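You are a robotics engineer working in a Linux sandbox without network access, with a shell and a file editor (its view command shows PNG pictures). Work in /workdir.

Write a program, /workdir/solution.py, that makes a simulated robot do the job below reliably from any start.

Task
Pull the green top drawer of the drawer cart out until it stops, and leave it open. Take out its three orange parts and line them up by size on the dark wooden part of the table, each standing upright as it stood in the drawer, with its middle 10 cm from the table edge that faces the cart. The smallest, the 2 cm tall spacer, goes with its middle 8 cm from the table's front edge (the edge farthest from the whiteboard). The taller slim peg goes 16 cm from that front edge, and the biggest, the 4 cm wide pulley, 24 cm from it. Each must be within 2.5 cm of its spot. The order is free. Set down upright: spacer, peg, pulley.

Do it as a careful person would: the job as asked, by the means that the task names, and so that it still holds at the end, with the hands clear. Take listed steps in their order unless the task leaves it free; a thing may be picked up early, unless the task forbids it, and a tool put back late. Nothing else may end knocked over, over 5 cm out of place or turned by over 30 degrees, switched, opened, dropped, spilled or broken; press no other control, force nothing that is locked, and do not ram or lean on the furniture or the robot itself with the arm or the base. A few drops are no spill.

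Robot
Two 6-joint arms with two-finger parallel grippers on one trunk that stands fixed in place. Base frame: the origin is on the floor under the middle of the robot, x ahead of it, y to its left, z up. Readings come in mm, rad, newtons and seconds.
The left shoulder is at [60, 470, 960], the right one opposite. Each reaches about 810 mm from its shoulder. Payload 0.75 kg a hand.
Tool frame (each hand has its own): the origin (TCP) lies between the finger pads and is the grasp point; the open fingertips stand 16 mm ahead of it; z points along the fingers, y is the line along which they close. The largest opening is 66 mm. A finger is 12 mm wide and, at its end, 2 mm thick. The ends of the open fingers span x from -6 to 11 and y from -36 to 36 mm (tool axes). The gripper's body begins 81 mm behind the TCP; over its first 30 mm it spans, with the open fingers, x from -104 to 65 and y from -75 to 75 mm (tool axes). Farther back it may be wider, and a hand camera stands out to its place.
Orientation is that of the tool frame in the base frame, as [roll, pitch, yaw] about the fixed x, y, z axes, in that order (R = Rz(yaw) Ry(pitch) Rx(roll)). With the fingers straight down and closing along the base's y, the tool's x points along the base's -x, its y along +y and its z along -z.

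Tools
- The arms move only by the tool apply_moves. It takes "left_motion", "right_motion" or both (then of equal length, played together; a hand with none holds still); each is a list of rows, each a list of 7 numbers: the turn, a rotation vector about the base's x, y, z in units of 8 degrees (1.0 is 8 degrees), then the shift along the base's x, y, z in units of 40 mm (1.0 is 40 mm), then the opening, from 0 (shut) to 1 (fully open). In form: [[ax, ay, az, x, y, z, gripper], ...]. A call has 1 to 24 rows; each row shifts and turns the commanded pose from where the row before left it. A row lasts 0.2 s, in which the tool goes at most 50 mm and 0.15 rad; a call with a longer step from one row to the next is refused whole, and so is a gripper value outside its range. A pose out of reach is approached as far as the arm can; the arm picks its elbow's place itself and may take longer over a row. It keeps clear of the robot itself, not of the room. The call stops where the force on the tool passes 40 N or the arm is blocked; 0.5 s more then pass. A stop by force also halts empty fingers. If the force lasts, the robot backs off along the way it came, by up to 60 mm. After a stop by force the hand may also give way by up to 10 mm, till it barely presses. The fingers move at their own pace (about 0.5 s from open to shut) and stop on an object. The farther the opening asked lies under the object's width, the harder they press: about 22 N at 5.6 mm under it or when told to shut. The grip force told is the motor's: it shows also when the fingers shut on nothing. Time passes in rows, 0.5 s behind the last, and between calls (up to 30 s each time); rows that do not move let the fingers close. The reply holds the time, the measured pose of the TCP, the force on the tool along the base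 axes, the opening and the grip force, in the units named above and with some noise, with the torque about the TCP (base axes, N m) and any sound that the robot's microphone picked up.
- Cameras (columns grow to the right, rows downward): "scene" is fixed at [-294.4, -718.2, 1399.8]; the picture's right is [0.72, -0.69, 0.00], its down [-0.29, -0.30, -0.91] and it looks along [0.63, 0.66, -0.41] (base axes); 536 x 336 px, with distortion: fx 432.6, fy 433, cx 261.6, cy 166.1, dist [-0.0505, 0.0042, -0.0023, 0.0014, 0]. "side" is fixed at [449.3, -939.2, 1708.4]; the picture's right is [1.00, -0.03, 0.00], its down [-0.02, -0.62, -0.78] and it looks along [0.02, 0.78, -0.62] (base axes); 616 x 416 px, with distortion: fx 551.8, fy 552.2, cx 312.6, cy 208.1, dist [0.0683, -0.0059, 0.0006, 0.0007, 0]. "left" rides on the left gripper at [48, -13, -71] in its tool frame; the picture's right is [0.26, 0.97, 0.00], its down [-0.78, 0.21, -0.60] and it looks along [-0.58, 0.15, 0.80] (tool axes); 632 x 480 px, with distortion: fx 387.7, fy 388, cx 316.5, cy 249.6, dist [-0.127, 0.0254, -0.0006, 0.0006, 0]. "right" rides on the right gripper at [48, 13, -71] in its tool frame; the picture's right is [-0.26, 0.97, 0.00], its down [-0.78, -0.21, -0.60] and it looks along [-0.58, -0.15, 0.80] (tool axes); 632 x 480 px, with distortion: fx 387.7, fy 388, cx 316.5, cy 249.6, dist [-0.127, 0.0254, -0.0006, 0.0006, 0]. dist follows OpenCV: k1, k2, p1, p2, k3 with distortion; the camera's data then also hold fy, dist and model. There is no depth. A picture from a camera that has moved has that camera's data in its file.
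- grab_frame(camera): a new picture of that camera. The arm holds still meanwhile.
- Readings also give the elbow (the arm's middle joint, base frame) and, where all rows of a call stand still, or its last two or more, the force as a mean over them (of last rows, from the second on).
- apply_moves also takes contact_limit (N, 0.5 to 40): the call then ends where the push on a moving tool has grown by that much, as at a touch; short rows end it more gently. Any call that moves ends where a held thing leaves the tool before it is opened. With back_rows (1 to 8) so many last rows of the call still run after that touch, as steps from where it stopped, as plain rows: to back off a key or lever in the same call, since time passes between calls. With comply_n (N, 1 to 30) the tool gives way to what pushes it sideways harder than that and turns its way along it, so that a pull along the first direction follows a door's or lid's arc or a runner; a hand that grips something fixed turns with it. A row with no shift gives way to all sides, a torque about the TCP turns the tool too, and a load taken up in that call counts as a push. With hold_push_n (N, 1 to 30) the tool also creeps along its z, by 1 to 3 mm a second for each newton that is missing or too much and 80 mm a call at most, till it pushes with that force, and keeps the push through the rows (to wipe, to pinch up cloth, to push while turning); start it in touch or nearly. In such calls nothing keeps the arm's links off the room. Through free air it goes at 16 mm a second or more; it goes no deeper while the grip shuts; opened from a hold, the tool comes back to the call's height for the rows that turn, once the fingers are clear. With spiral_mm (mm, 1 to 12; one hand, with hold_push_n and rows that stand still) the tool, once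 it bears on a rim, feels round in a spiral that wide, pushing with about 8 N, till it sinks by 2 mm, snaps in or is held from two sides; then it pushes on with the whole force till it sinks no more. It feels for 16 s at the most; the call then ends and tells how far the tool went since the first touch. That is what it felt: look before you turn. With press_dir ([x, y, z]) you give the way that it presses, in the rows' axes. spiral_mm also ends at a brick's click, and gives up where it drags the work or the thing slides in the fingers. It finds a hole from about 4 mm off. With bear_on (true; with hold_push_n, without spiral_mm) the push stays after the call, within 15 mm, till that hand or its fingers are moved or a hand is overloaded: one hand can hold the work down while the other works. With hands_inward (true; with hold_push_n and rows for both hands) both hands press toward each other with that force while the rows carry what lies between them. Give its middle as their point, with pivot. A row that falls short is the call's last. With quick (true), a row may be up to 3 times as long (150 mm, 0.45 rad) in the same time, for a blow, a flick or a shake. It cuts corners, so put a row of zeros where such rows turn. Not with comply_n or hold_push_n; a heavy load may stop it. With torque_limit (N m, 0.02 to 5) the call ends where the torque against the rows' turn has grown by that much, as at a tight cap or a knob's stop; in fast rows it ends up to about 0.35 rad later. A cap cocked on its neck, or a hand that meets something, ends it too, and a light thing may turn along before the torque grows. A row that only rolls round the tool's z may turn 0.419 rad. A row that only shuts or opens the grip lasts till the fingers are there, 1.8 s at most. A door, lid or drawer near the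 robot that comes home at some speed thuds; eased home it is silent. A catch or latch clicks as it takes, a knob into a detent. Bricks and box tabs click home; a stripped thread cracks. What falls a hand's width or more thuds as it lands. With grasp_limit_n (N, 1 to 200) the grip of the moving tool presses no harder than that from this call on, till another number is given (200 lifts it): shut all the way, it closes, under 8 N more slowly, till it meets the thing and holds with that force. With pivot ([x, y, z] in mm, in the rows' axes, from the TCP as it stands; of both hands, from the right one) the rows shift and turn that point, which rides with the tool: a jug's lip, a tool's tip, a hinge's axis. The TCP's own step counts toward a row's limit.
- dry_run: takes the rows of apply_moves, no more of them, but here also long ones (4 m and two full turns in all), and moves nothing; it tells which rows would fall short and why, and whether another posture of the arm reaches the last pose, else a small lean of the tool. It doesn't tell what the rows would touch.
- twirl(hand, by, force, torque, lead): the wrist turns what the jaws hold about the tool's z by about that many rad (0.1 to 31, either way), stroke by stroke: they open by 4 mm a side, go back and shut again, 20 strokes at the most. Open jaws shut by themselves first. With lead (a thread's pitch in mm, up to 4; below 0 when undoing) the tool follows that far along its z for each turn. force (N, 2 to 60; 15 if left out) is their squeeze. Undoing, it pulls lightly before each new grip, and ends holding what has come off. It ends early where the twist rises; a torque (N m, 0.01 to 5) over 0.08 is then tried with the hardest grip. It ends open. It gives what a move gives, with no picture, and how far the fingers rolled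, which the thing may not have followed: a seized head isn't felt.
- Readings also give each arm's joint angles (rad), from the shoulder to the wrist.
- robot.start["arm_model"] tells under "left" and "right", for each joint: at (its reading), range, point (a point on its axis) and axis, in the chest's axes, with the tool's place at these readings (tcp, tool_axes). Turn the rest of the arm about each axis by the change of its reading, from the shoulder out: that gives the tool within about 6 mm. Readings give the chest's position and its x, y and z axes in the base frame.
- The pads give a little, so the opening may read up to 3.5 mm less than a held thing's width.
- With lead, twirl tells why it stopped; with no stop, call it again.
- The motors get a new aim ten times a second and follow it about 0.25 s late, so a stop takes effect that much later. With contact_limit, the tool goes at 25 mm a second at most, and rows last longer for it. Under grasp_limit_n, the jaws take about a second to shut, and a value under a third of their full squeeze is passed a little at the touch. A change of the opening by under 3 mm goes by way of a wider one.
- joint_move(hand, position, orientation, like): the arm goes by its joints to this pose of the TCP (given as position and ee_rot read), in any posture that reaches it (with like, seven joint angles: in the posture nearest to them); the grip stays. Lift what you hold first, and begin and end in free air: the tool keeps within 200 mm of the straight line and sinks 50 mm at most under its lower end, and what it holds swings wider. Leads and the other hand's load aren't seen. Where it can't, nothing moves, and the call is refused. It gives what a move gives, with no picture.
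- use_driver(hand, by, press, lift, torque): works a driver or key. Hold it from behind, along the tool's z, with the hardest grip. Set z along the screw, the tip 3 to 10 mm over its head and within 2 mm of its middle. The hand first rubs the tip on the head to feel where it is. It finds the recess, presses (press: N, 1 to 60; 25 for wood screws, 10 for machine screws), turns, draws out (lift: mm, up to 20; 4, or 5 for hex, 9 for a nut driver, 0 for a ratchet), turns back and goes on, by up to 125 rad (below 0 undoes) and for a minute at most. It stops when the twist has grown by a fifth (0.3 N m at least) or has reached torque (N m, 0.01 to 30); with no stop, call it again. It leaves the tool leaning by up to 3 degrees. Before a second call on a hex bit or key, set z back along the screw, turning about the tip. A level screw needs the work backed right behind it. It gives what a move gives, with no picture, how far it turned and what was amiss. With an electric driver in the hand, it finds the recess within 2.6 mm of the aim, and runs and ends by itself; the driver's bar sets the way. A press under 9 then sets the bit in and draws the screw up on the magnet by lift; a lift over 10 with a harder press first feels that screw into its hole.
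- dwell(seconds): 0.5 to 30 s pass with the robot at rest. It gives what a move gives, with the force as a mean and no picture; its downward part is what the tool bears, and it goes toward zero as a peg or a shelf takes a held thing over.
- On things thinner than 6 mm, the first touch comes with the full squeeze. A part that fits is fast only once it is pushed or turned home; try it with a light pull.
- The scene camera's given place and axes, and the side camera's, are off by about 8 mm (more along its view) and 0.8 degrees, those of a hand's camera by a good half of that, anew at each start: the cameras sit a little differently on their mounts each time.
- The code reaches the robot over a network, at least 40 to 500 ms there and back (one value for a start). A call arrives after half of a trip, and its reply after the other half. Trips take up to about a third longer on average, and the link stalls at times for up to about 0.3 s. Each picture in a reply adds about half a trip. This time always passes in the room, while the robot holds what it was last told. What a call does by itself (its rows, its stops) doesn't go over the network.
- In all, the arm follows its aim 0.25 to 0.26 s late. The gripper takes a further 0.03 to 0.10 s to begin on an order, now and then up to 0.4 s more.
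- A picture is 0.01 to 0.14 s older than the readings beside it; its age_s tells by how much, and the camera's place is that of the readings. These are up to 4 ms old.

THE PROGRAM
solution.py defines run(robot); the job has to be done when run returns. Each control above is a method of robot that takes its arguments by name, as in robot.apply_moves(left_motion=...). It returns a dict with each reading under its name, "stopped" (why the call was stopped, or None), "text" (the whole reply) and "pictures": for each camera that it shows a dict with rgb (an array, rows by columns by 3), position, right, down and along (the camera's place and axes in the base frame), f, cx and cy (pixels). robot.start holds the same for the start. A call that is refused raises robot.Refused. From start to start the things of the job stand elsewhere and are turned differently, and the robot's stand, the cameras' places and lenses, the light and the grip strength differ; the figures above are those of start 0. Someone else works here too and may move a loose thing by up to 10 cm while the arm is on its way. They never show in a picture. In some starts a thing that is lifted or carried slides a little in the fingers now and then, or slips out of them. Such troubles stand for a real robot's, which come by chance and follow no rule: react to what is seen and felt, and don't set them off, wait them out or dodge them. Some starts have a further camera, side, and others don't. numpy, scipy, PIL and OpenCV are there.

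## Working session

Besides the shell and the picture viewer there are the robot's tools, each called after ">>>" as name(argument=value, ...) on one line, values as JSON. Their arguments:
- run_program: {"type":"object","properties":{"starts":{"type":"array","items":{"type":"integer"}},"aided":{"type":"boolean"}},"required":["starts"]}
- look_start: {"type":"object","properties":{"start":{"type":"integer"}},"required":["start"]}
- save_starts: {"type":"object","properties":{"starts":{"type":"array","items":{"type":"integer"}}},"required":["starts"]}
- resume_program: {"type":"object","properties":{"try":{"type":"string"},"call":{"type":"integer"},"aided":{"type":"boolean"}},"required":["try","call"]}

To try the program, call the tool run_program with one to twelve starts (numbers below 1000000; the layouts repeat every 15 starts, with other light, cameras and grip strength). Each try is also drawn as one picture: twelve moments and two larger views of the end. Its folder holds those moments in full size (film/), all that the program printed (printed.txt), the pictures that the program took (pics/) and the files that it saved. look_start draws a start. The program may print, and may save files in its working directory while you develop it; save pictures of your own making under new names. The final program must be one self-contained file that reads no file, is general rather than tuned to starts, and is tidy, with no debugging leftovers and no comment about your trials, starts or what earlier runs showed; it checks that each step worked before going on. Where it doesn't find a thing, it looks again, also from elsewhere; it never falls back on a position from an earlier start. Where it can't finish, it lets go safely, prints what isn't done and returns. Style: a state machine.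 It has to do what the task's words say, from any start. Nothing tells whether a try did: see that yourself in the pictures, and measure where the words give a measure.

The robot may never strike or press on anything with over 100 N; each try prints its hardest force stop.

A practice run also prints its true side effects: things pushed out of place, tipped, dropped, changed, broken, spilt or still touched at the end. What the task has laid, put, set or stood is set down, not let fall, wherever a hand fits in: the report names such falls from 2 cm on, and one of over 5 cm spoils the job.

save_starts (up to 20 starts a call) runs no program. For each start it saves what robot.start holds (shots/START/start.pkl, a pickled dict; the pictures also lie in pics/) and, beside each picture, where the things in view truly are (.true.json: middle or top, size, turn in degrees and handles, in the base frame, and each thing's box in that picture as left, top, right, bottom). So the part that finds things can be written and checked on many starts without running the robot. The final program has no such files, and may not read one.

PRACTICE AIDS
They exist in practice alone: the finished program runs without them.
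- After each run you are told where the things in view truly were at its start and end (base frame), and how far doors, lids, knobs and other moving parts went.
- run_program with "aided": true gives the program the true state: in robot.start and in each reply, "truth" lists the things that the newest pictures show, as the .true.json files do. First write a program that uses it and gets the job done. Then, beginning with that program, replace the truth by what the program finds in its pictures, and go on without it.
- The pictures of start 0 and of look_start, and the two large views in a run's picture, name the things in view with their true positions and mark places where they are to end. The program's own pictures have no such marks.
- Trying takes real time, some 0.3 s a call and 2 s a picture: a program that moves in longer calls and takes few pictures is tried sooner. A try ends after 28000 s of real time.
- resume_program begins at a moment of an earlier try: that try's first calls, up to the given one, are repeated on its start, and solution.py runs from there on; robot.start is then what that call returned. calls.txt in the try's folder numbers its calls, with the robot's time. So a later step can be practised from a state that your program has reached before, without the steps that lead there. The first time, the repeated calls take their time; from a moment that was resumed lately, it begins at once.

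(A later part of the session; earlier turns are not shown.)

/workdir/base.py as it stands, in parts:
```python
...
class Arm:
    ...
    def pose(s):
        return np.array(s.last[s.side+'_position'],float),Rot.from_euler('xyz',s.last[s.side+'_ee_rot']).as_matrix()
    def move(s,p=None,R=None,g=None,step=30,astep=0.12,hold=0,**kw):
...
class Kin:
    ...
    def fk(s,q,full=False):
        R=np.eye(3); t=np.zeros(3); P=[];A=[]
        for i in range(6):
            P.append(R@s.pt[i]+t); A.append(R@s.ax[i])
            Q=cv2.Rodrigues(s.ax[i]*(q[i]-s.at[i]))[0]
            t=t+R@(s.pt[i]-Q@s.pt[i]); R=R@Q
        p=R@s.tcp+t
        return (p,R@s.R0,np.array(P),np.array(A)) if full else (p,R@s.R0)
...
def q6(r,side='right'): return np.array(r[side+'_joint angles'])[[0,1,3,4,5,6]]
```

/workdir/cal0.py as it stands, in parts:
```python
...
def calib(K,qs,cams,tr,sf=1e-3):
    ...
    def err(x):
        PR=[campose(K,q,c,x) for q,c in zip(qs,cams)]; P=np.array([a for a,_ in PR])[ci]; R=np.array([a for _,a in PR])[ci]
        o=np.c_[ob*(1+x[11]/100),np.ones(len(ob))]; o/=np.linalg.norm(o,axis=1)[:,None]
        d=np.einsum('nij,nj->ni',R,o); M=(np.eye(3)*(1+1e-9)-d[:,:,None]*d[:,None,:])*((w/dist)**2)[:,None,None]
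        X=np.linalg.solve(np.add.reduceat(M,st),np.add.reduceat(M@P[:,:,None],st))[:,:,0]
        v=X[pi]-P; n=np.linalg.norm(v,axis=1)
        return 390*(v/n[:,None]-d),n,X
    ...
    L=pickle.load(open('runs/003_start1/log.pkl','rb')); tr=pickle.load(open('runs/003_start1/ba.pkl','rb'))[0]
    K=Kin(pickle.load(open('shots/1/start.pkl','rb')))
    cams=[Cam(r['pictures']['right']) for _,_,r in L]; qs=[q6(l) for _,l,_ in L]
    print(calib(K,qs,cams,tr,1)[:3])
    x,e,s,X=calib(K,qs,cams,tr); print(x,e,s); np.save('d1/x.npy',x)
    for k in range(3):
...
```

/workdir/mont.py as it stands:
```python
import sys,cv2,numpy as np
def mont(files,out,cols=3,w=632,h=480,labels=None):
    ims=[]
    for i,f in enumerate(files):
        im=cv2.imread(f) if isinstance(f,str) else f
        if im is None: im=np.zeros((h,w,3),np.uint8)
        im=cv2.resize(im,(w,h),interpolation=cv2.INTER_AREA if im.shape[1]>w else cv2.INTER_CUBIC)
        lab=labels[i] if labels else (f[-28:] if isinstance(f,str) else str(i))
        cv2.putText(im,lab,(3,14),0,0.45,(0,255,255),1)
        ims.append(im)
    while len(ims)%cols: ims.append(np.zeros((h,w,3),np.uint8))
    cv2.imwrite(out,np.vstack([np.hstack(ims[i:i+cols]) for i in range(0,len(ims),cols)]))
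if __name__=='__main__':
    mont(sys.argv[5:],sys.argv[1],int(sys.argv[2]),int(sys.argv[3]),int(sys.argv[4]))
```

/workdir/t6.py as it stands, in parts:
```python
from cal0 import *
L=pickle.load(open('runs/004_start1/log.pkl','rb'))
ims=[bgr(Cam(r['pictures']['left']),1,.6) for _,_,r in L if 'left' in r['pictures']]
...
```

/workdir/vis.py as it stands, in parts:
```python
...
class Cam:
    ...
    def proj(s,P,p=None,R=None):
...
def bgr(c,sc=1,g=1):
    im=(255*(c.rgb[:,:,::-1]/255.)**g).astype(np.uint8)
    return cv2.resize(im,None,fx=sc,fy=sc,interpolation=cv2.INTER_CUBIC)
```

View /workdir/v/a.png

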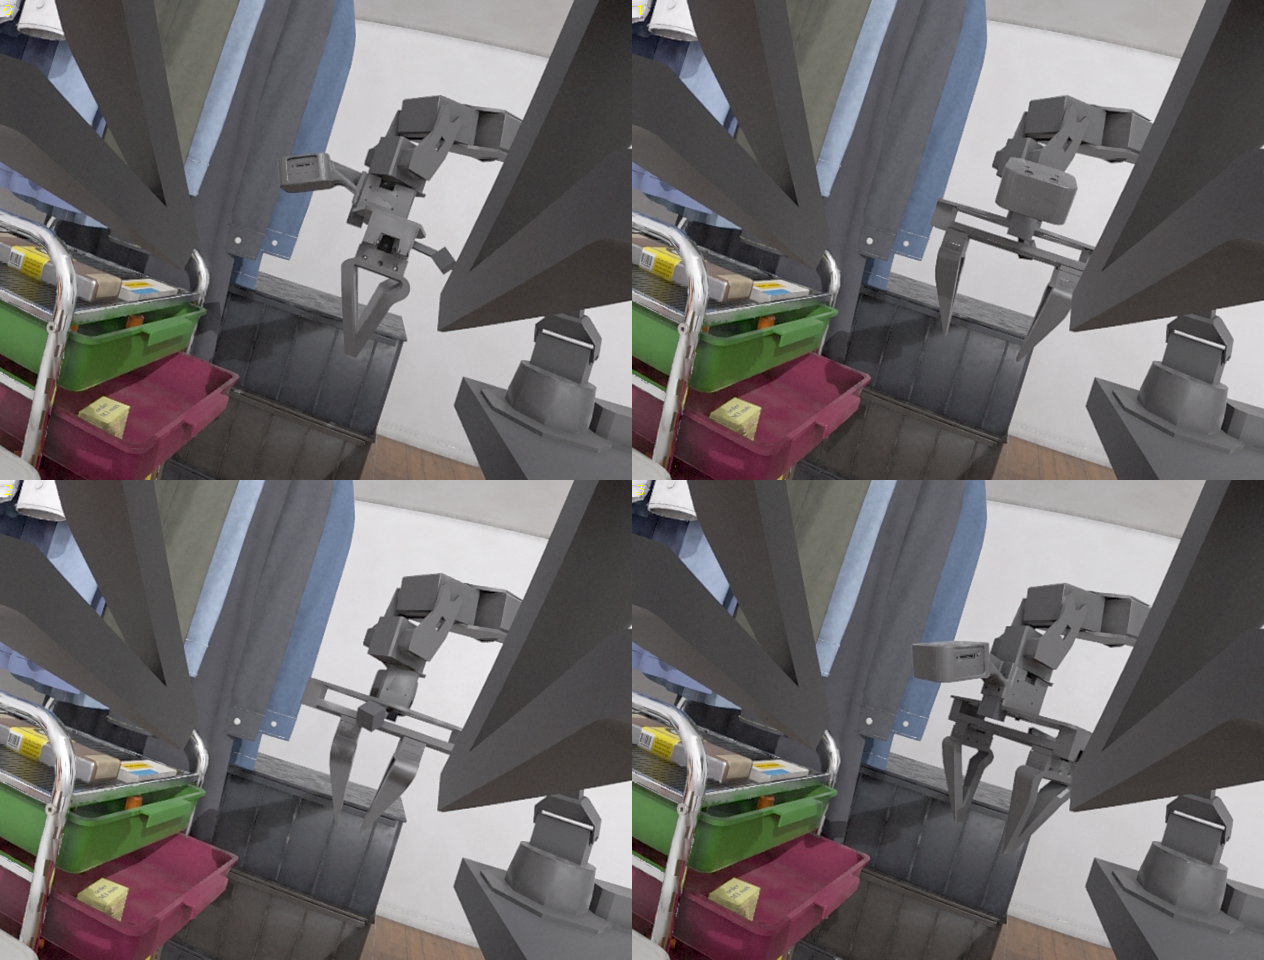

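View /workdir/v/b.png

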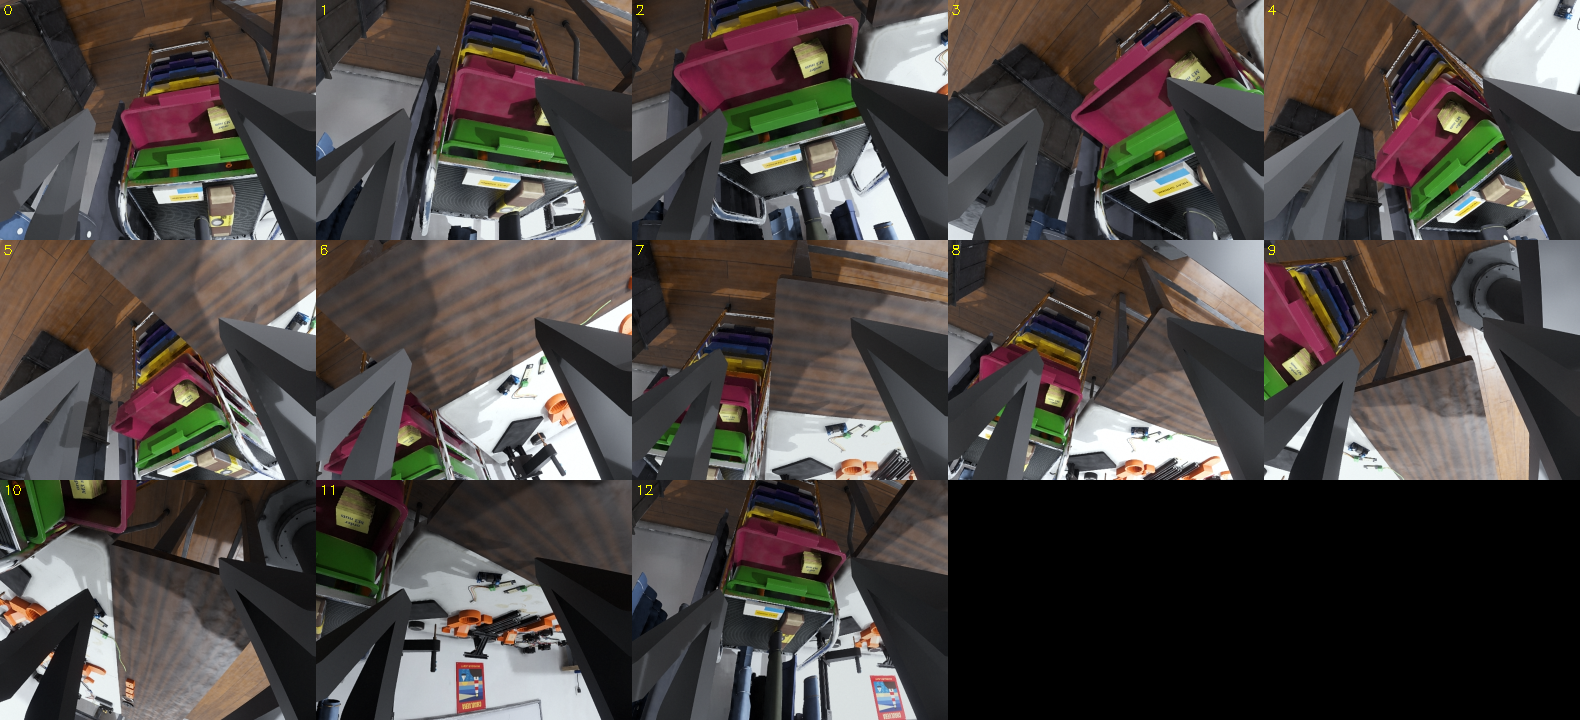

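```bash
cd /workdir; cat > t7.py <<'E'
from cal0 import *
L=[l for l in pickle.load(open('runs/004_start1/log.pkl','rb')) if 'left' in l[2]['pictures']]
K=Kin(pickle.load(open('shots/1/start.pkl','rb'))); x=np.load('d1/x.npy')
ims=[]
for k,ax in[(0,0),(1,1)]:
    _,l,r=L[k]; c=Cam(r['pictures']['left']); a,A=K.fk(q6(l)+np.radians(np.r_[0,x[:5]]))
    u,z=np.meshgrid(np.arange(-130,110,1/3),np.arange(-230,50,1/3)); G=np.zeros((u.size,3)); G[:,ax]=u.ravel(); G[:,2]=z.ravel()
    im=cv2.remap(bgr(c,1,.6),c.proj(a+G@A.T).reshape(*u.shape,2).astype(np.float32),None,cv2.INTER_CUBIC)
    print(A.T@(c.p-a))
    for v in range(-120,110,20):
        cv2.putText(im,str(v),((v+130)*3-10,12),0,.4,(0,0,255))
        for w in range(-220,50,20): cv2.circle(im,((v+130)*3,(w+230)*3),2,(0,0,255),-1)
    for w in range(-220,50,20): cv2.putText(im,str(w),(0,(w+230)*3+14),0,.4,(0,0,255))
    ims.append(im)
cv2.imwrite('v/a.png',np.hstack(ims))
E
python3 t7.py
```

```text
[  0.34 354.44 -59.4 ]
[-352.03    1.95  -59.  ]
```

View /workdir/v/a.png

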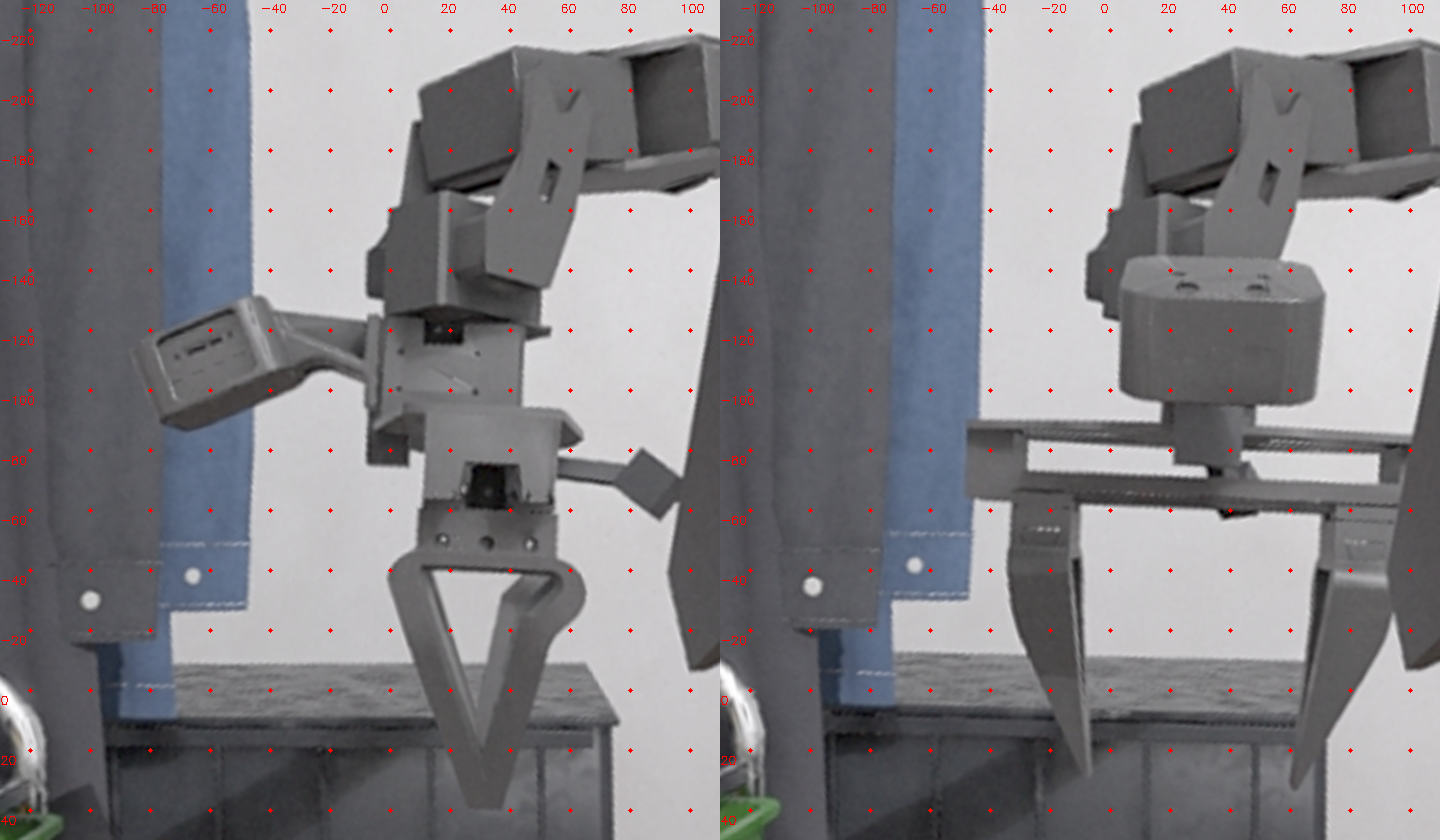

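```bash
mkdir -p /workdir/src; cd /workdir; cat > src/a_head.py <<'E'
"""Open the cart's green drawer and line its three orange parts up on the table.

The right arm does the work.  It first calibrates its joints and its hand camera from
overlapping pictures of the room; every place below is in that calibrated base frame.
Units: mm, N, s; angles in rad unless a name or comment says degrees.
"""
import itertools
from collections import namedtuple

import cv2
import numpy as np
from scipy.ndimage import map_coordinates
from scipy.optimize import least_squares, minimize
from scipy.sparse import coo_matrix
from scipy.sparse.csgraph import connected_components
from scipy.spatial import ConvexHull
from scipy.spatial.transform import Rotation

UP = np.array([0.0, 0.0, 1.0])
FULL_OPENING = 66.0
ARM_JOINTS = [0, 1, 3, 4, 5, 6]  # the readings hold one more joint, which never turns


class Trouble(Exception):
    """A step did not work; the state machine decides how to go on."""


# ---------------------------------------------------------------------------- geometry

def turn(rotvec):
    return cv2.Rodrigues(np.asarray(rotvec, float))[0]


def turn_between(start, end):
    return Rotation.from_matrix(end @ start.T).as_rotvec()


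def unit(vectors):
    return vectors / np.linalg.norm(vectors, axis=-1, keepdims=True)


def hand_axes(heading, lean, roll=0.0):
    """Tool axes with the fingers leaning from straight down toward a heading (degrees)."""
    axes = Rotation.from_euler("ZYZ", [heading, -lean, roll], degrees=True).as_matrix()
    return axes @ np.diag([-1.0, 1.0, -1.0])


def corners(xs, ys, zs):
    return np.array(list(itertools.product(xs, ys, zs)), float)


class Frame:
    """A level frame on a piece of furniture."""

    def __init__(self, origin, yaw):
        self.origin, self.yaw = np.array(origin, float), yaw
        self.axes = turn(yaw * UP)

    def to_base(self, points):
        return self.origin + np.asarray(points, float) @ self.axes.T

    def to_local(self, points):
        return (points - self.origin) @ self.axes


class Chain:
    """Kinematics of one arm."""

    def __init__(self, start, side):
        model = start["arm_model"][side]
        chest, chest_axes = np.array(start["chest position"]), np.array(start["chest axes"])
        self.rest = np.array(model["at"])[ARM_JOINTS]
        self.limits = np.array(model["range"])[ARM_JOINTS]
        self.points = chest + np.array(model["point"])[ARM_JOINTS] @ chest_axes
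        self.spindles = unit(np.array(model["axis"])[ARM_JOINTS] @ chest_axes)
        self.tcp = chest + np.array(model["tcp"]) @ chest_axes
        self.tool = Rotation.from_matrix((np.array(model["tool_axes"]) @ chest_axes).T).as_matrix()
        self.shoulder = self.points[1]

    def _unfold(self, joints):
        axes, shift, points, spindles = np.eye(3), np.zeros(3), [], []
        for point, spindle, angle in zip(self.points, self.spindles, joints - self.rest):
            points.append(axes @ point + shift)
            spindles.append(axes @ spindle)
            axes = axes @ turn(spindle * angle)
            shift = points[-1] - axes @ point
        return axes @ self.tcp + shift, axes @ self.tool, np.array(points), np.array(spindles)

    def forward(self, joints):
        return self._unfold(joints)[:2]

    def inverse(self, place, axes, joints):
        """Joint angles for a tool pose, sought from the given ones; None if there are none."""
        for _ in range(40):
            tcp, tool, points, spindles = self._unfold(joints)
            miss = np.r_[place - tcp, 200 * turn_between(tool, axes)]
            if np.linalg.norm(miss) < 0.02:
                return joints
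            slopes = np.c_[np.cross(spindles, tcp - points), 200 * spindles]
            step = slopes @ np.linalg.solve(slopes.T @ slopes + 9 * np.eye(6), miss)
            joints = joints + step * min(1.0, 0.4 / np.abs(step).max())
            joints = np.clip(joints, *self.limits.T)
        return None

    def bearing(self, place):
        """Heading of a place as seen from the shoulder (degrees)."""
        return np.degrees(np.arctan2(place[1] - self.shoulder[1], place[0] - self.shoulder[0]))


def finger_corners(side, opening):
    """Corners of one finger in the tool frame."""
    points = np.r_[corners((-6, 6), (0, 3), (16,)), corners((-29, 29), (1, 25), (-48,)),
                   corners((-20, 20), (1, 25), (-76,))]
    points[:, 1] = side * (points[:, 1] + opening / 2)
    return points


E
cat > src/b_cam.py <<'E'
# ---------------------------------------------------------------------------- pictures

class Shot:
    """A picture of the hand camera; Calibration.locate gives it its true place and axes."""

    def __init__(self, picture, joints, opening):
        self.rgb = np.ascontiguousarray(picture["rgb"], np.uint8)
        self.joints, self.opening = joints, opening
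        self.focal = picture["f"]
        self.lens = np.array([[picture["f"], 0, picture["cx"]],
                              [0, picture.get("fy", picture["f"]), picture["cy"]], [0, 0, 1]])
        self.distortion = np.array(picture.get("dist", np.zeros(5)), float)
        axes = np.array([picture["right"], picture["down"], picture["along"]], float).T
        self.place = self.read_place = np.array(picture["position"], float)
        self.axes = self.read_axes = Rotation.from_matrix(axes).as_matrix()
        self.tool = None

    def sights(self, pixels):
        """Lines of sight of pixels in the camera's axes, at unit depth."""
        flat = cv2.undistortPointsIter(np.array(pixels, float).reshape(-1, 1, 2), self.lens,
                                       self.distortion, None, None, (cv2.TERM_CRITERIA_COUNT, 12, 0))
        return np.c_[flat[:, 0], np.ones(len(flat))]

    def on_level(self, pixels, height):
        rays = self.sights(pixels) @ self.axes.T
        return self.place + rays * ((height - self.place[2]) / np.minimum(rays[:, 2:], -1e-3))

    def project(self, points):
        """Pixels of points; those far out of view are put well outside the picture."""
        local = (points - self.place) @ self.axes
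        x, y = np.moveaxis(local[..., :2] / np.maximum(local[..., 2:], 1e-3), -1, 0)
        k1, k2, p1, p2, k3 = self.distortion
        rr = x * x + y * y
        gain = 1 + rr * (k1 + rr * (k2 + rr * k3))
        bent = np.stack([x * gain + 2 * p1 * x * y + p2 * (rr + 2 * x * x),
                         y * gain + 2 * p2 * x * y + p1 * (rr + 2 * y * y)], -1)
        return np.where(rr[..., None] < 2.5, bent * self.lens.diagonal()[:2] + self.lens[:2, 2], -1e3)

    def past_fingers(self, margin):
        """Mask of the pixels that pass the fingers by a margin (pixels)."""
        rows, columns = self.rgb.shape[:2]
        grid = np.stack(np.meshgrid(np.arange(0.5, columns, 2), np.arange(0.5, rows, 2)), -1)
        sights, free = self.sights(grid), True
        tcp, tool = self.tool
        for side in (-1, 1):
            local = (tcp + finger_corners(side, self.opening) @ tool.T - self.place) @ self.axes
            outline = ConvexHull(local[:, :2] / np.maximum(local[:, 2:], 3.0))
            free = free & ((sights @ outline.equations.T).max(1) > margin / self.focal)
        free = free.reshape(grid.shape[:2]).astype(np.uint8)
        return cv2.resize(free, (columns, rows), interpolation=cv2.INTER_NEAREST)


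def sample(image, pixels):
    """Values of a one-channel image between its pixels; zero outside it."""
    return map_coordinates(image, [pixels[..., 1], pixels[..., 0]], np.float32, order=1)


class Calibration:
    """Joint offsets and the hand camera's seat, fitted so that all pictures agree on the room.

    The unknowns: offsets of the five outer joints (that of the first only turns the whole
    frame), then the camera's shift and turn in the tool frame.
    """
    SPREAD = np.r_[np.radians([1.0, 1.0, 3.0, 3.0, 3.0]), [6.0] * 3, np.radians([0.3] * 3)]

    def __init__(self, chain):
        self.chain = chain
        self.errors = np.zeros(len(self.SPREAD))
        self.shots, self.sights, self.looks, self.links = [], [], [], []

    @property
    def joint_offsets(self):
        return np.r_[0.0, self.errors[:5]]

    def _poses(self, shot, errors):
        read_tcp, read_tool = self.chain.forward(shot.joints)
        tcp, tool = self.chain.forward(shot.joints + np.r_[0.0, errors[:5]])
        place = tcp + tool @ (read_tool.T @ (shot.read_place - read_tcp) + errors[5:8])
        return place, tool @ turn(errors[8:]) @ read_tool.T @ shot.read_axes, (tcp, tool)

    def locate(self, shot):
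        shot.place, shot.axes, shot.tool = self._poses(shot, self.errors)
        return shot

    def add(self, shot):
        """Find the shot's landmarks and link them to those of the earlier shots."""
        grey = cv2.cvtColor((255 * (shot.rgb / 255.0) ** 0.6).astype(np.uint8), cv2.COLOR_RGB2GRAY)
        finder = cv2.SIFT_create(2500, contrastThreshold=0.012)
        marks, looks = finder.detectAndCompute(grey, shot.past_fingers(35))
        if len(marks) < 20:
            return
        sights = shot.sights(np.array([mark.pt for mark in marks]) - 0.25)
        looks = np.sqrt(looks / np.maximum(looks.sum(1, keepdims=True), 1))
        firsts = np.cumsum([0] + [len(earlier) for earlier in self.looks])
        for first, old_sights, old_looks in zip(firsts, self.sights, self.looks):
            unlike = np.sqrt(np.maximum(1 - looks @ old_looks.T, 0))
            partner = unlike.argmin(1)
            best, second = np.partition(unlike, 1, axis=1)[:, :2].T
            mutual = unlike.argmin(0)[partner] == np.arange(len(looks))
            new = np.flatnonzero(mutual & (best < 0.78 * second))
            if len(new) < 15:
                continue
            old = partner[new]
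            _, agree = cv2.findEssentialMat(sights[new, :2], old_sights[old, :2], np.eye(3),
                                            cv2.RANSAC, 0.999, 1.2 / shot.focal)
            if agree is not None and np.count_nonzero(agree) >= 12:
                self.links.append(np.c_[firsts[-1] + new, first + old][agree[:, 0] > 0])
        self.shots.append(shot)
        self.sights.append(sights)
        self.looks.append(looks)

    def _sightings(self):
        """Landmark, shot and line of sight of each sighting, sorted by landmark."""
        shot = np.repeat(np.arange(len(self.shots)), [len(sights) for sights in self.sights])
        links = np.concatenate(self.links)
        graph = coo_matrix((np.ones(len(links)), tuple(links.T)), shape=(len(shot),) * 2)
        mark = connected_components(graph, directed=False)[1]
        times = np.bincount(mark)
        in_shots = np.bincount(np.unique(np.c_[mark, shot], axis=0)[:, 0])
        kept = np.flatnonzero(((times > 1) & (times == in_shots))[mark])
        kept = kept[np.argsort(mark[kept], kind="stable")]
        mark = np.unique(mark[kept], return_inverse=True)[1]
        return mark, shot[kept], unit(np.concatenate(self.sights)[kept])

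    def solve(self):
        """Fit the unknowns; returns how many sightings then agree within a pixel."""
        if not self.links:
            return 0
        mark, shot, sights = self._sightings()
        firsts = np.flatnonzero(np.r_[1, np.diff(mark)])
        weights, ranges = np.ones(len(mark)), np.full(len(mark), 500.0)

        def misses(errors):
            poses = [self._poses(each, errors) for each in self.shots]
            places = np.array([pose[0] for pose in poses])[shot]
            rays = np.einsum("nij,nj->ni", np.array([pose[1] for pose in poses])[shot], sights)
            across = (1 + 1e-9) * np.eye(3) - rays[:, :, None] * rays[:, None, :]
            across *= ((weights / ranges) ** 2)[:, None, None]
            marks = np.linalg.solve(np.add.reduceat(across, firsts),
                                    np.add.reduceat(across @ places[:, :, None], firsts))
            ways = marks[mark, :, 0] - places
            lengths = np.maximum(np.linalg.norm(ways, axis=1), 50.0)
            return self.shots[0].focal * (ways / lengths[:, None] - rays), lengths

        def residuals(errors):
            return np.r_[(misses(errors)[0] * weights[:, None]).ravel(), errors / self.SPREAD]

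        for slack in (20, 14, 10, 7, 5, 3, 2, 1.4, 1, 0.7, 0.5, 0.5, 0.5, 0.5, 0.5):
            miss, ranges = misses(self.errors)
            weights = 1 / (slack + (miss ** 2).sum(1) / (4 * slack))
            now = residuals(self.errors)
            nudges = np.diag(1e-4 * self.SPREAD)
            slopes = np.array([residuals(self.errors + nudge) - now for nudge in nudges]).T
            self.errors = self.errors - nudges @ np.linalg.lstsq(slopes, now, rcond=None)[0]
        for each in self.shots:
            self.locate(each)
        return np.count_nonzero(np.linalg.norm(misses(self.errors)[0], axis=1) < 1)


E
cat > src/e_arm.py <<'E'
# ---------------------------------------------------------------------------- motion

class Arm:
    """Moves one hand along straight lines, making up for joint offsets and joint friction."""
    FRICTION_LAG = np.radians([0.05, 0.9, 0.35, 0.12, 0.18, 0.1])  # by which a joint trails its aim

    def __init__(self, robot, side):
        self.robot, self.side = robot, side
        self.chain = Chain(robot.start, side)
        self.calibration = Calibration(self.chain)
        self.lag = np.zeros(6)
        self.asked_opening = FULL_OPENING
        self._read(robot.start)

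    def _read(self, reply):
        place = np.array(reply[self.side + "_position"], float)
        axes = Rotation.from_euler("xyz", reply[self.side + "_ee_rot"]).as_matrix()
        rough = np.array(reply[self.side + "_joint angles"], float)[ARM_JOINTS]
        fine = self.chain.inverse(place, axes, rough)
        self.joints = rough if fine is None else fine
        self.opening = reply[self.side + "_opening"]
        self.force = np.array(reply[self.side + "_wrist_force"], float)
        self.stopped = reply["stopped"]

    def pose(self):
        return self.chain.forward(self.joints + self.calibration.joint_offsets)

    def _play(self, steps, **options):
        """Send steps (turn, shift) as rows; tells whether they all ran."""
        grip = float(np.clip(self.asked_opening / FULL_OPENING, 0, 1))
        rows = [[*map(float, np.degrees(step[:3]) / 8), *map(float, step[3:] / 40), grip] for step in steps]
        for batch in np.array_split(np.arange(len(rows)), -(-len(rows) // 24)):
            motion = {self.side + "_motion": [rows[index] for index in batch]}
            self._read(self.robot.apply_moves(**motion, **options))
            if self.stopped:
                self.lag[:] = 0
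                return False
        return True

    def follow(self, poses, speed=120.0, **options):
        """Go through the poses once, at a speed in mm/s; tells whether nothing stopped the arm."""
        offsets = self.calibration.joint_offsets
        joints, lag, steps = self.joints + offsets, self.lag, []
        place, axes = self.pose()
        aim = self.chain.forward(self.joints + lag)
        for goal, goal_axes in poses:
            shift, swing = goal - place, turn_between(axes, goal_axes)
            count = int(max(np.linalg.norm(shift), 220 * np.linalg.norm(swing)) / (0.2 * speed)) + 1
            for share in np.arange(1, count + 1) / count:
                onward = self.chain.inverse(place + share * shift, turn(share * swing) @ axes, joints)
                if onward is None:
                    raise Trouble("the way leads out of the arm's reach")
                lag = np.clip(lag + 12 * (onward - joints), -self.FRICTION_LAG, self.FRICTION_LAG)
                joints, last, aim = onward, aim, self.chain.forward(onward - offsets + lag)
                step = np.r_[turn_between(last[1], aim[1]), aim[0] - last[0]]
                pieces = int(max(np.linalg.norm(step[:3]) / 0.14, np.linalg.norm(step[3:]) / 45)) + 1
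                steps += [step / pieces] * pieces
            place, axes = goal, goal_axes
        self.lag = lag
        return self._play(steps, **options)

    def go(self, place, axes=None, via=(), within=6.0, speed=120.0):
        """Go to a pose and correct until the readings are that near to it."""
        axes = self.pose()[1] if axes is None else axes
        for _ in range(7):
            if not self.follow([*via, (place, axes)], speed):
                raise Trouble(f"the arm was stopped: {self.stopped}")
            via = ()
            tcp, tool = self.pose()
            miss = max(np.linalg.norm(place - tcp), 80 * np.linalg.norm(turn_between(tool, axes)))
            if miss <= within:
                return
        if miss > within + 3:
            raise Trouble(f"the hand stays {miss:.0f} mm off its aim")

    def grip(self, opening, **options):
        self.asked_opening = opening
        self._play([np.zeros(6)] * 2, **options)

    def rest(self):
        """Wait until the arm has stopped creeping."""
        for _ in range(5):
            before = self.joints
            self._read(self.robot.dwell(seconds=0.5))
            if np.abs(self.joints - before).max() < 0.006:
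                break

    def look(self):
        self.rest()
        picture = self.robot.grab_frame(camera=self.side)["pictures"][self.side]
        return self.calibration.locate(Shot(picture, self.joints, self.opening))


E
cat src/a_head.py src/b_cam.py src/e_arm.py > core.py
cat > t8.py <<'E'
from core import *
import pickle,time
from mont import mont
np.set_printoptions(suppress=True,linewidth=200,precision=2)
ims=[]
for s in [0,1,4,6,8,13]:
    L=pickle.load(open(f'runs/004_start{s}/log.pkl','rb')); S=pickle.load(open(f'shots/{s}/start.pkl','rb'))
    C=Calibration(Chain(S,'right')); t=time.time()
    for tag,l,r in L:
        if tag=='sweep': C.add(C.locate(Shot(r['pictures']['right'],np.array(l['right_joint angles'])[ARM_JOINTS],66)))
    n=C.solve(); e=C.errors
    print(s,n,len(C._sightings()[0]),np.degrees(e[:5]),e[5:8],np.degrees(e[8:]),np.bincount(C._sightings()[1]),round(time.time()-t,1))
    pickle.dump(C.shots,open(f'd1/sweep{s}.pkl','wb'))
    sh=C.shots[2]; im=cv2.resize(sh.rgb[:,:,::-1],None,fx=2,fy=2,interpolation=cv2.INTER_CUBIC)
    m=cv2.resize(sh.past_fingers(0),None,fx=2,fy=2); cv2.drawContours(im,cv2.findContours(m,1,1)[0],-1,(0,255,255),1); ims.append(im[240:640,250:1000])
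mont(ims,'v/a.png',2,750,400)
E
python3 t8.py
```

```text
0 646 2048 [ 14.62 -57.58   2.69  55.88   3.02] [162.04   4.29 331.93] [ -7.72 -14.93  -6.91] [217  97 111 128 201 179 127 239 220 188  79 104 158] 7.0
1 641 2194 [15.21 -6.94 -4.07 -5.53 16.21] [ -90.56  -94.13 -129.83] [ -6.27  12.57 -17.29] [214 103 143 128 230 194 102 213 252 193  93 137 192] 9.9
4 565 1821 [ -2.26 -29.11  -1.56  53.47  -2.63] [ 565.47   41.63 -267.03] [  4.45 -10.88 -26.68] [218  91 117 100 167 191 109 182 199 196  62  49 140] 9.0
6 536 1788 [ 54.56 -23.47 -20.58 -31.98 -50.66] [  85.1  -293.84  144.45] [-28.84  11.57  48.6 ] [165  98 121  90 141 152 101 199 215 179  75 100 152] 6.4
8 707 2270 [-23.43 -32.07   8.16  52.42 -21.45] [134.44 344.06 454.4 ] [  3.96 -14.56  11.22] [265 114 160 150 175 196 111 242 269 198  76 108 206] 7.4
13 442 1609 [-20.14  23.5    0.32  -9.58   2.99] [ 311.42 -322.53  315.61] [-6.5  -6.86  1.9 ] [175  56  92  81 130 114  95 198 202 137  83  99 147] 6.7
```

View /workdir/v/a.png

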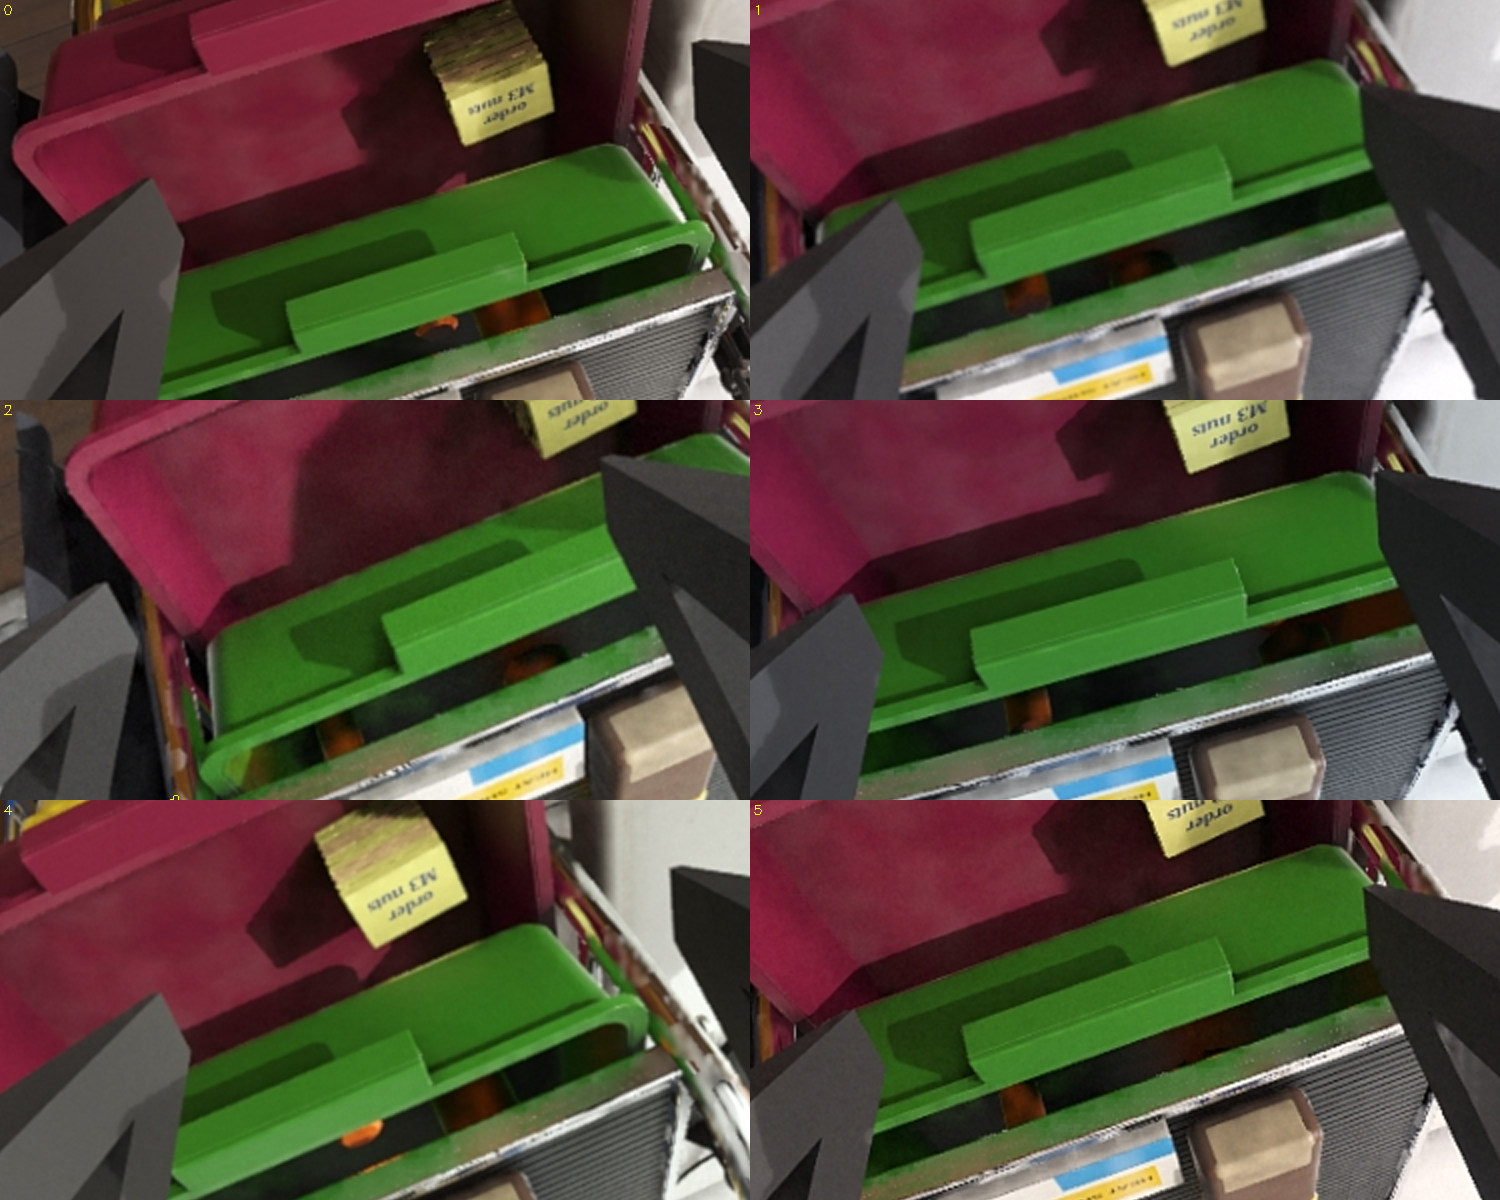

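```bash
cd /workdir; python3 - <<'E'
s=open('src/b_cam.py').read()
s=s.replace("""            weights = 1 / (slack + (miss ** 2).sum(1) / (4 * slack))
""","""            worst = np.maximum.reduceat((miss ** 2).sum(1), firsts)[mark]
            weights = 1 / (slack + worst / (6 * slack))
""").replace("np.maximum(np.linalg.norm(ways, axis=1), 50.0)","np.maximum(np.linalg.norm(ways, axis=1), 120.0)")
open('src/b_cam.py','w').write(s)
E
cat src/a_head.py src/b_cam.py src/e_arm.py > core.py; python3 t8.py
```

```text
0 1859 2048 [-0.28 -0.16 -2.02  0.19 -1.17] [-1.   -5.28  3.9 ] [ 0.08 -0.01 -0.01] [217  97 111 128 201 179 127 239 220 188  79 104 158] 6.2
1 1902 2194 [-0.33  0.18 -2.35 -2.23 -1.92] [ 8.12  1.96 -5.59] [-0.25 -0.13 -0.03] [214 103 143 128 230 194 102 213 252 193  93 137 192] 7.7
4 1582 1821 [ 0.26 -0.21  2.04  1.16 -0.23] [ 1.89  3.19 -1.85] [-0.58 -0.15 -0.01] [218  91 117 100 167 191 109 182 199 196  62  49 140] 8.6
6 1555 1788 [ 0.63 -0.35 -4.17 -0.52  0.02] [1.32 2.45 4.5 ] [-0.22 -0.05 -0.02] [165  98 121  90 141 152 101 199 215 179  75 100 152] 6.5
8 2069 2270 [-0.19 -0.04  3.32  1.06 -0.45] [ 4.57 -3.27  1.66] [-0.11 -0.17  0.  ] [265 114 160 150 175 196 111 242 269 198  76 108 206] 6.6
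13 1392 1609 [ 0.21  0.15 -1.01 -2.74 -0.88] [3.25 3.62 3.44] [ 0.01 -0.04 -0.03] [175  56  92  81 130 114  95 198 202 137  83  99 147] 7.3
```

View /workdir/v/a.png

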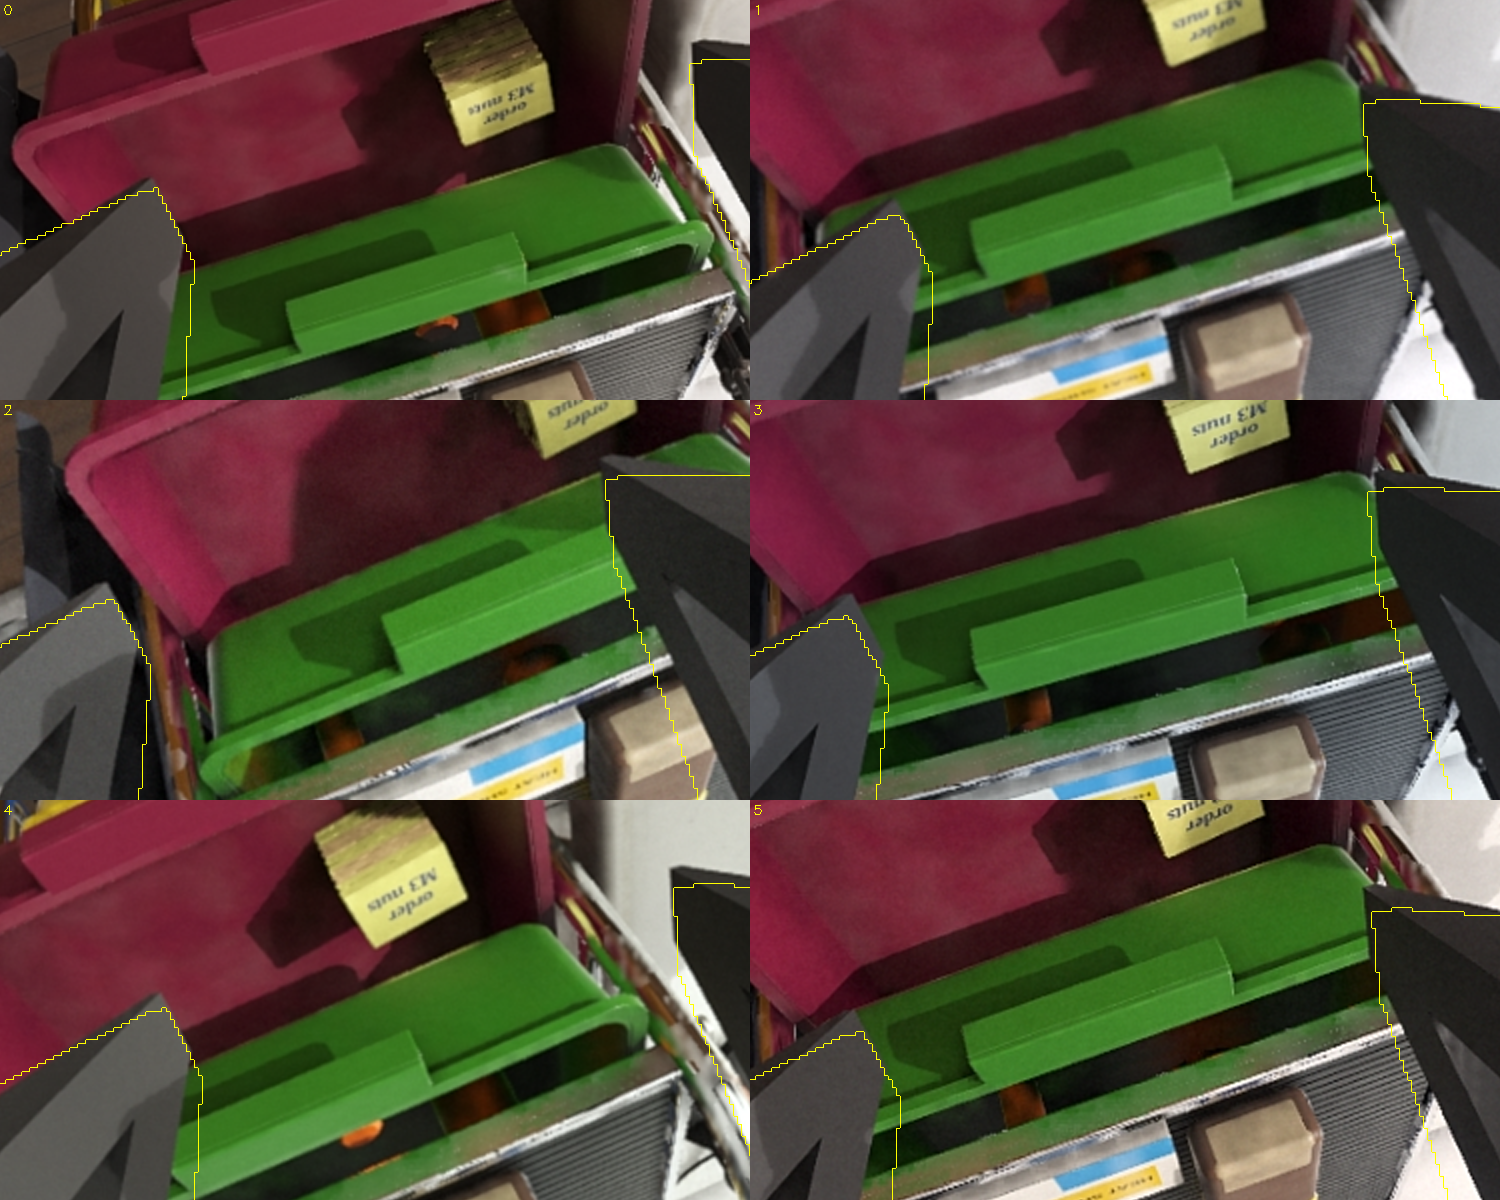

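```bash
cd /workdir; python3 - <<'E'
s=open('src/a_head.py').read()
s=s.replace("corners((-6, 6), (0, 3), (16,)), corners((-29, 29), (1, 25), (-48,))","corners((-3.5, 9), (0, 3), (16,)), corners((-26, 31), (2, 25), (-48,))").replace("corners((-20, 20), (1, 25), (-76,))","corners((-18, 22), (2, 25), (-76,))")
open('src/a_head.py','w').write(s)
E
cat src/a_head.py src/b_cam.py src/e_arm.py > core.py
cat core.py - > solution.py <<'E'
import pickle
np.set_printoptions(suppress=True,linewidth=200,precision=1)
SWEEP=[(400,-260,1020,0,0),(450,-380,980,15,25),(480,-250,960,25,0),(500,-200,990,-5,-30),(420,-100,1000,15,-40),(330,-20,1000,5,-30),(300,80,980,20,-10),(240,-50,1000,0,20),(230,-200,1050,0,40),(330,-250,1020,-5,85),(450,-200,980,20,110),(430,-120,950,30,50),(350,-330,1100,20,30)]
def run(robot):
    l=Arm(robot,'left'); l.go(np.array([330,400,1080.]),within=30)
    a=Arm(robot,'right'); C=a.calibration; shots=[]
    def view(x,y,z,t,h,tag):
        p=np.array([x,y,z],float); b=a.chain.bearing(p); a.go(p,hand_axes(b,t,h-b),within=15); s=a.look(); shots.append((tag,s)); return s
    def st(tag): print(tag,a.pose()[0],a.force,a.opening,a.stopped)
    for v in SWEEP: C.add(view(*v,'sweep'))
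    print(C.solve())
    T={t['name']:t for t in robot.start['truth']}
    h=np.array(T['green cart drawer']['handles'][0])
    g=h+[15,0,12]; R=hand_axes(0,26,90)
    a.grip(50)
    a.go(g-60*R[:,2],R,via=[(g+[-100,0,110],R)],within=2); st('pre'); shots.append(('pre',a.look()))
    a.go(g,R,within=1.5,speed=50); st('at'); shots.append(('at',a.look()))
    a.grip(0); st('shut'); shots.append(('shut',a.look())); robot.grab_frame(camera='scene')
    a.follow([(g+[-30,0,0],R)],40); st('30')
    for i in range(8):
        p=a.pose()[0]; ok=a.follow([(np.r_[p[0]-40,g[1:]],R)],25,contact_limit=8); st('pull')
        if not ok: break
    for i in range(2):
        p=a.pose()[0]; ok=a.follow([(np.r_[p[0]-20,g[1:]],R)],15,contact_limit=8); st('again')
    shots.append(('end',a.look()))
    a.grip(50); st('open'); a.go(a.pose()[0]-60*R[:,2]); a.grip(66)
    x,y=h[0]-234,h[1]
    for v in [(x+60,y,980,0,0),(x+100,y,1050,-10,15),(x+130,y-90,960,0,70),(x+140,y+90,960,0,-60),(x+120,y+20,910,0,20),(x+130,y-30,890,5,-10),(x+20,y,900,20,0),(x-60,y,930,10,0),(x-30,y-130,930,10,50),(x+160,y,920,5,140)]: view(*v,'open')
    pickle.dump(shots,open('shots.pkl','wb'))
E
sed -i 's/    pickle.dump(shots,open/    pickle.dump([(t,s.__dict__) for t,s in shots],open/' solution.py
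```

```text
(no output)
```

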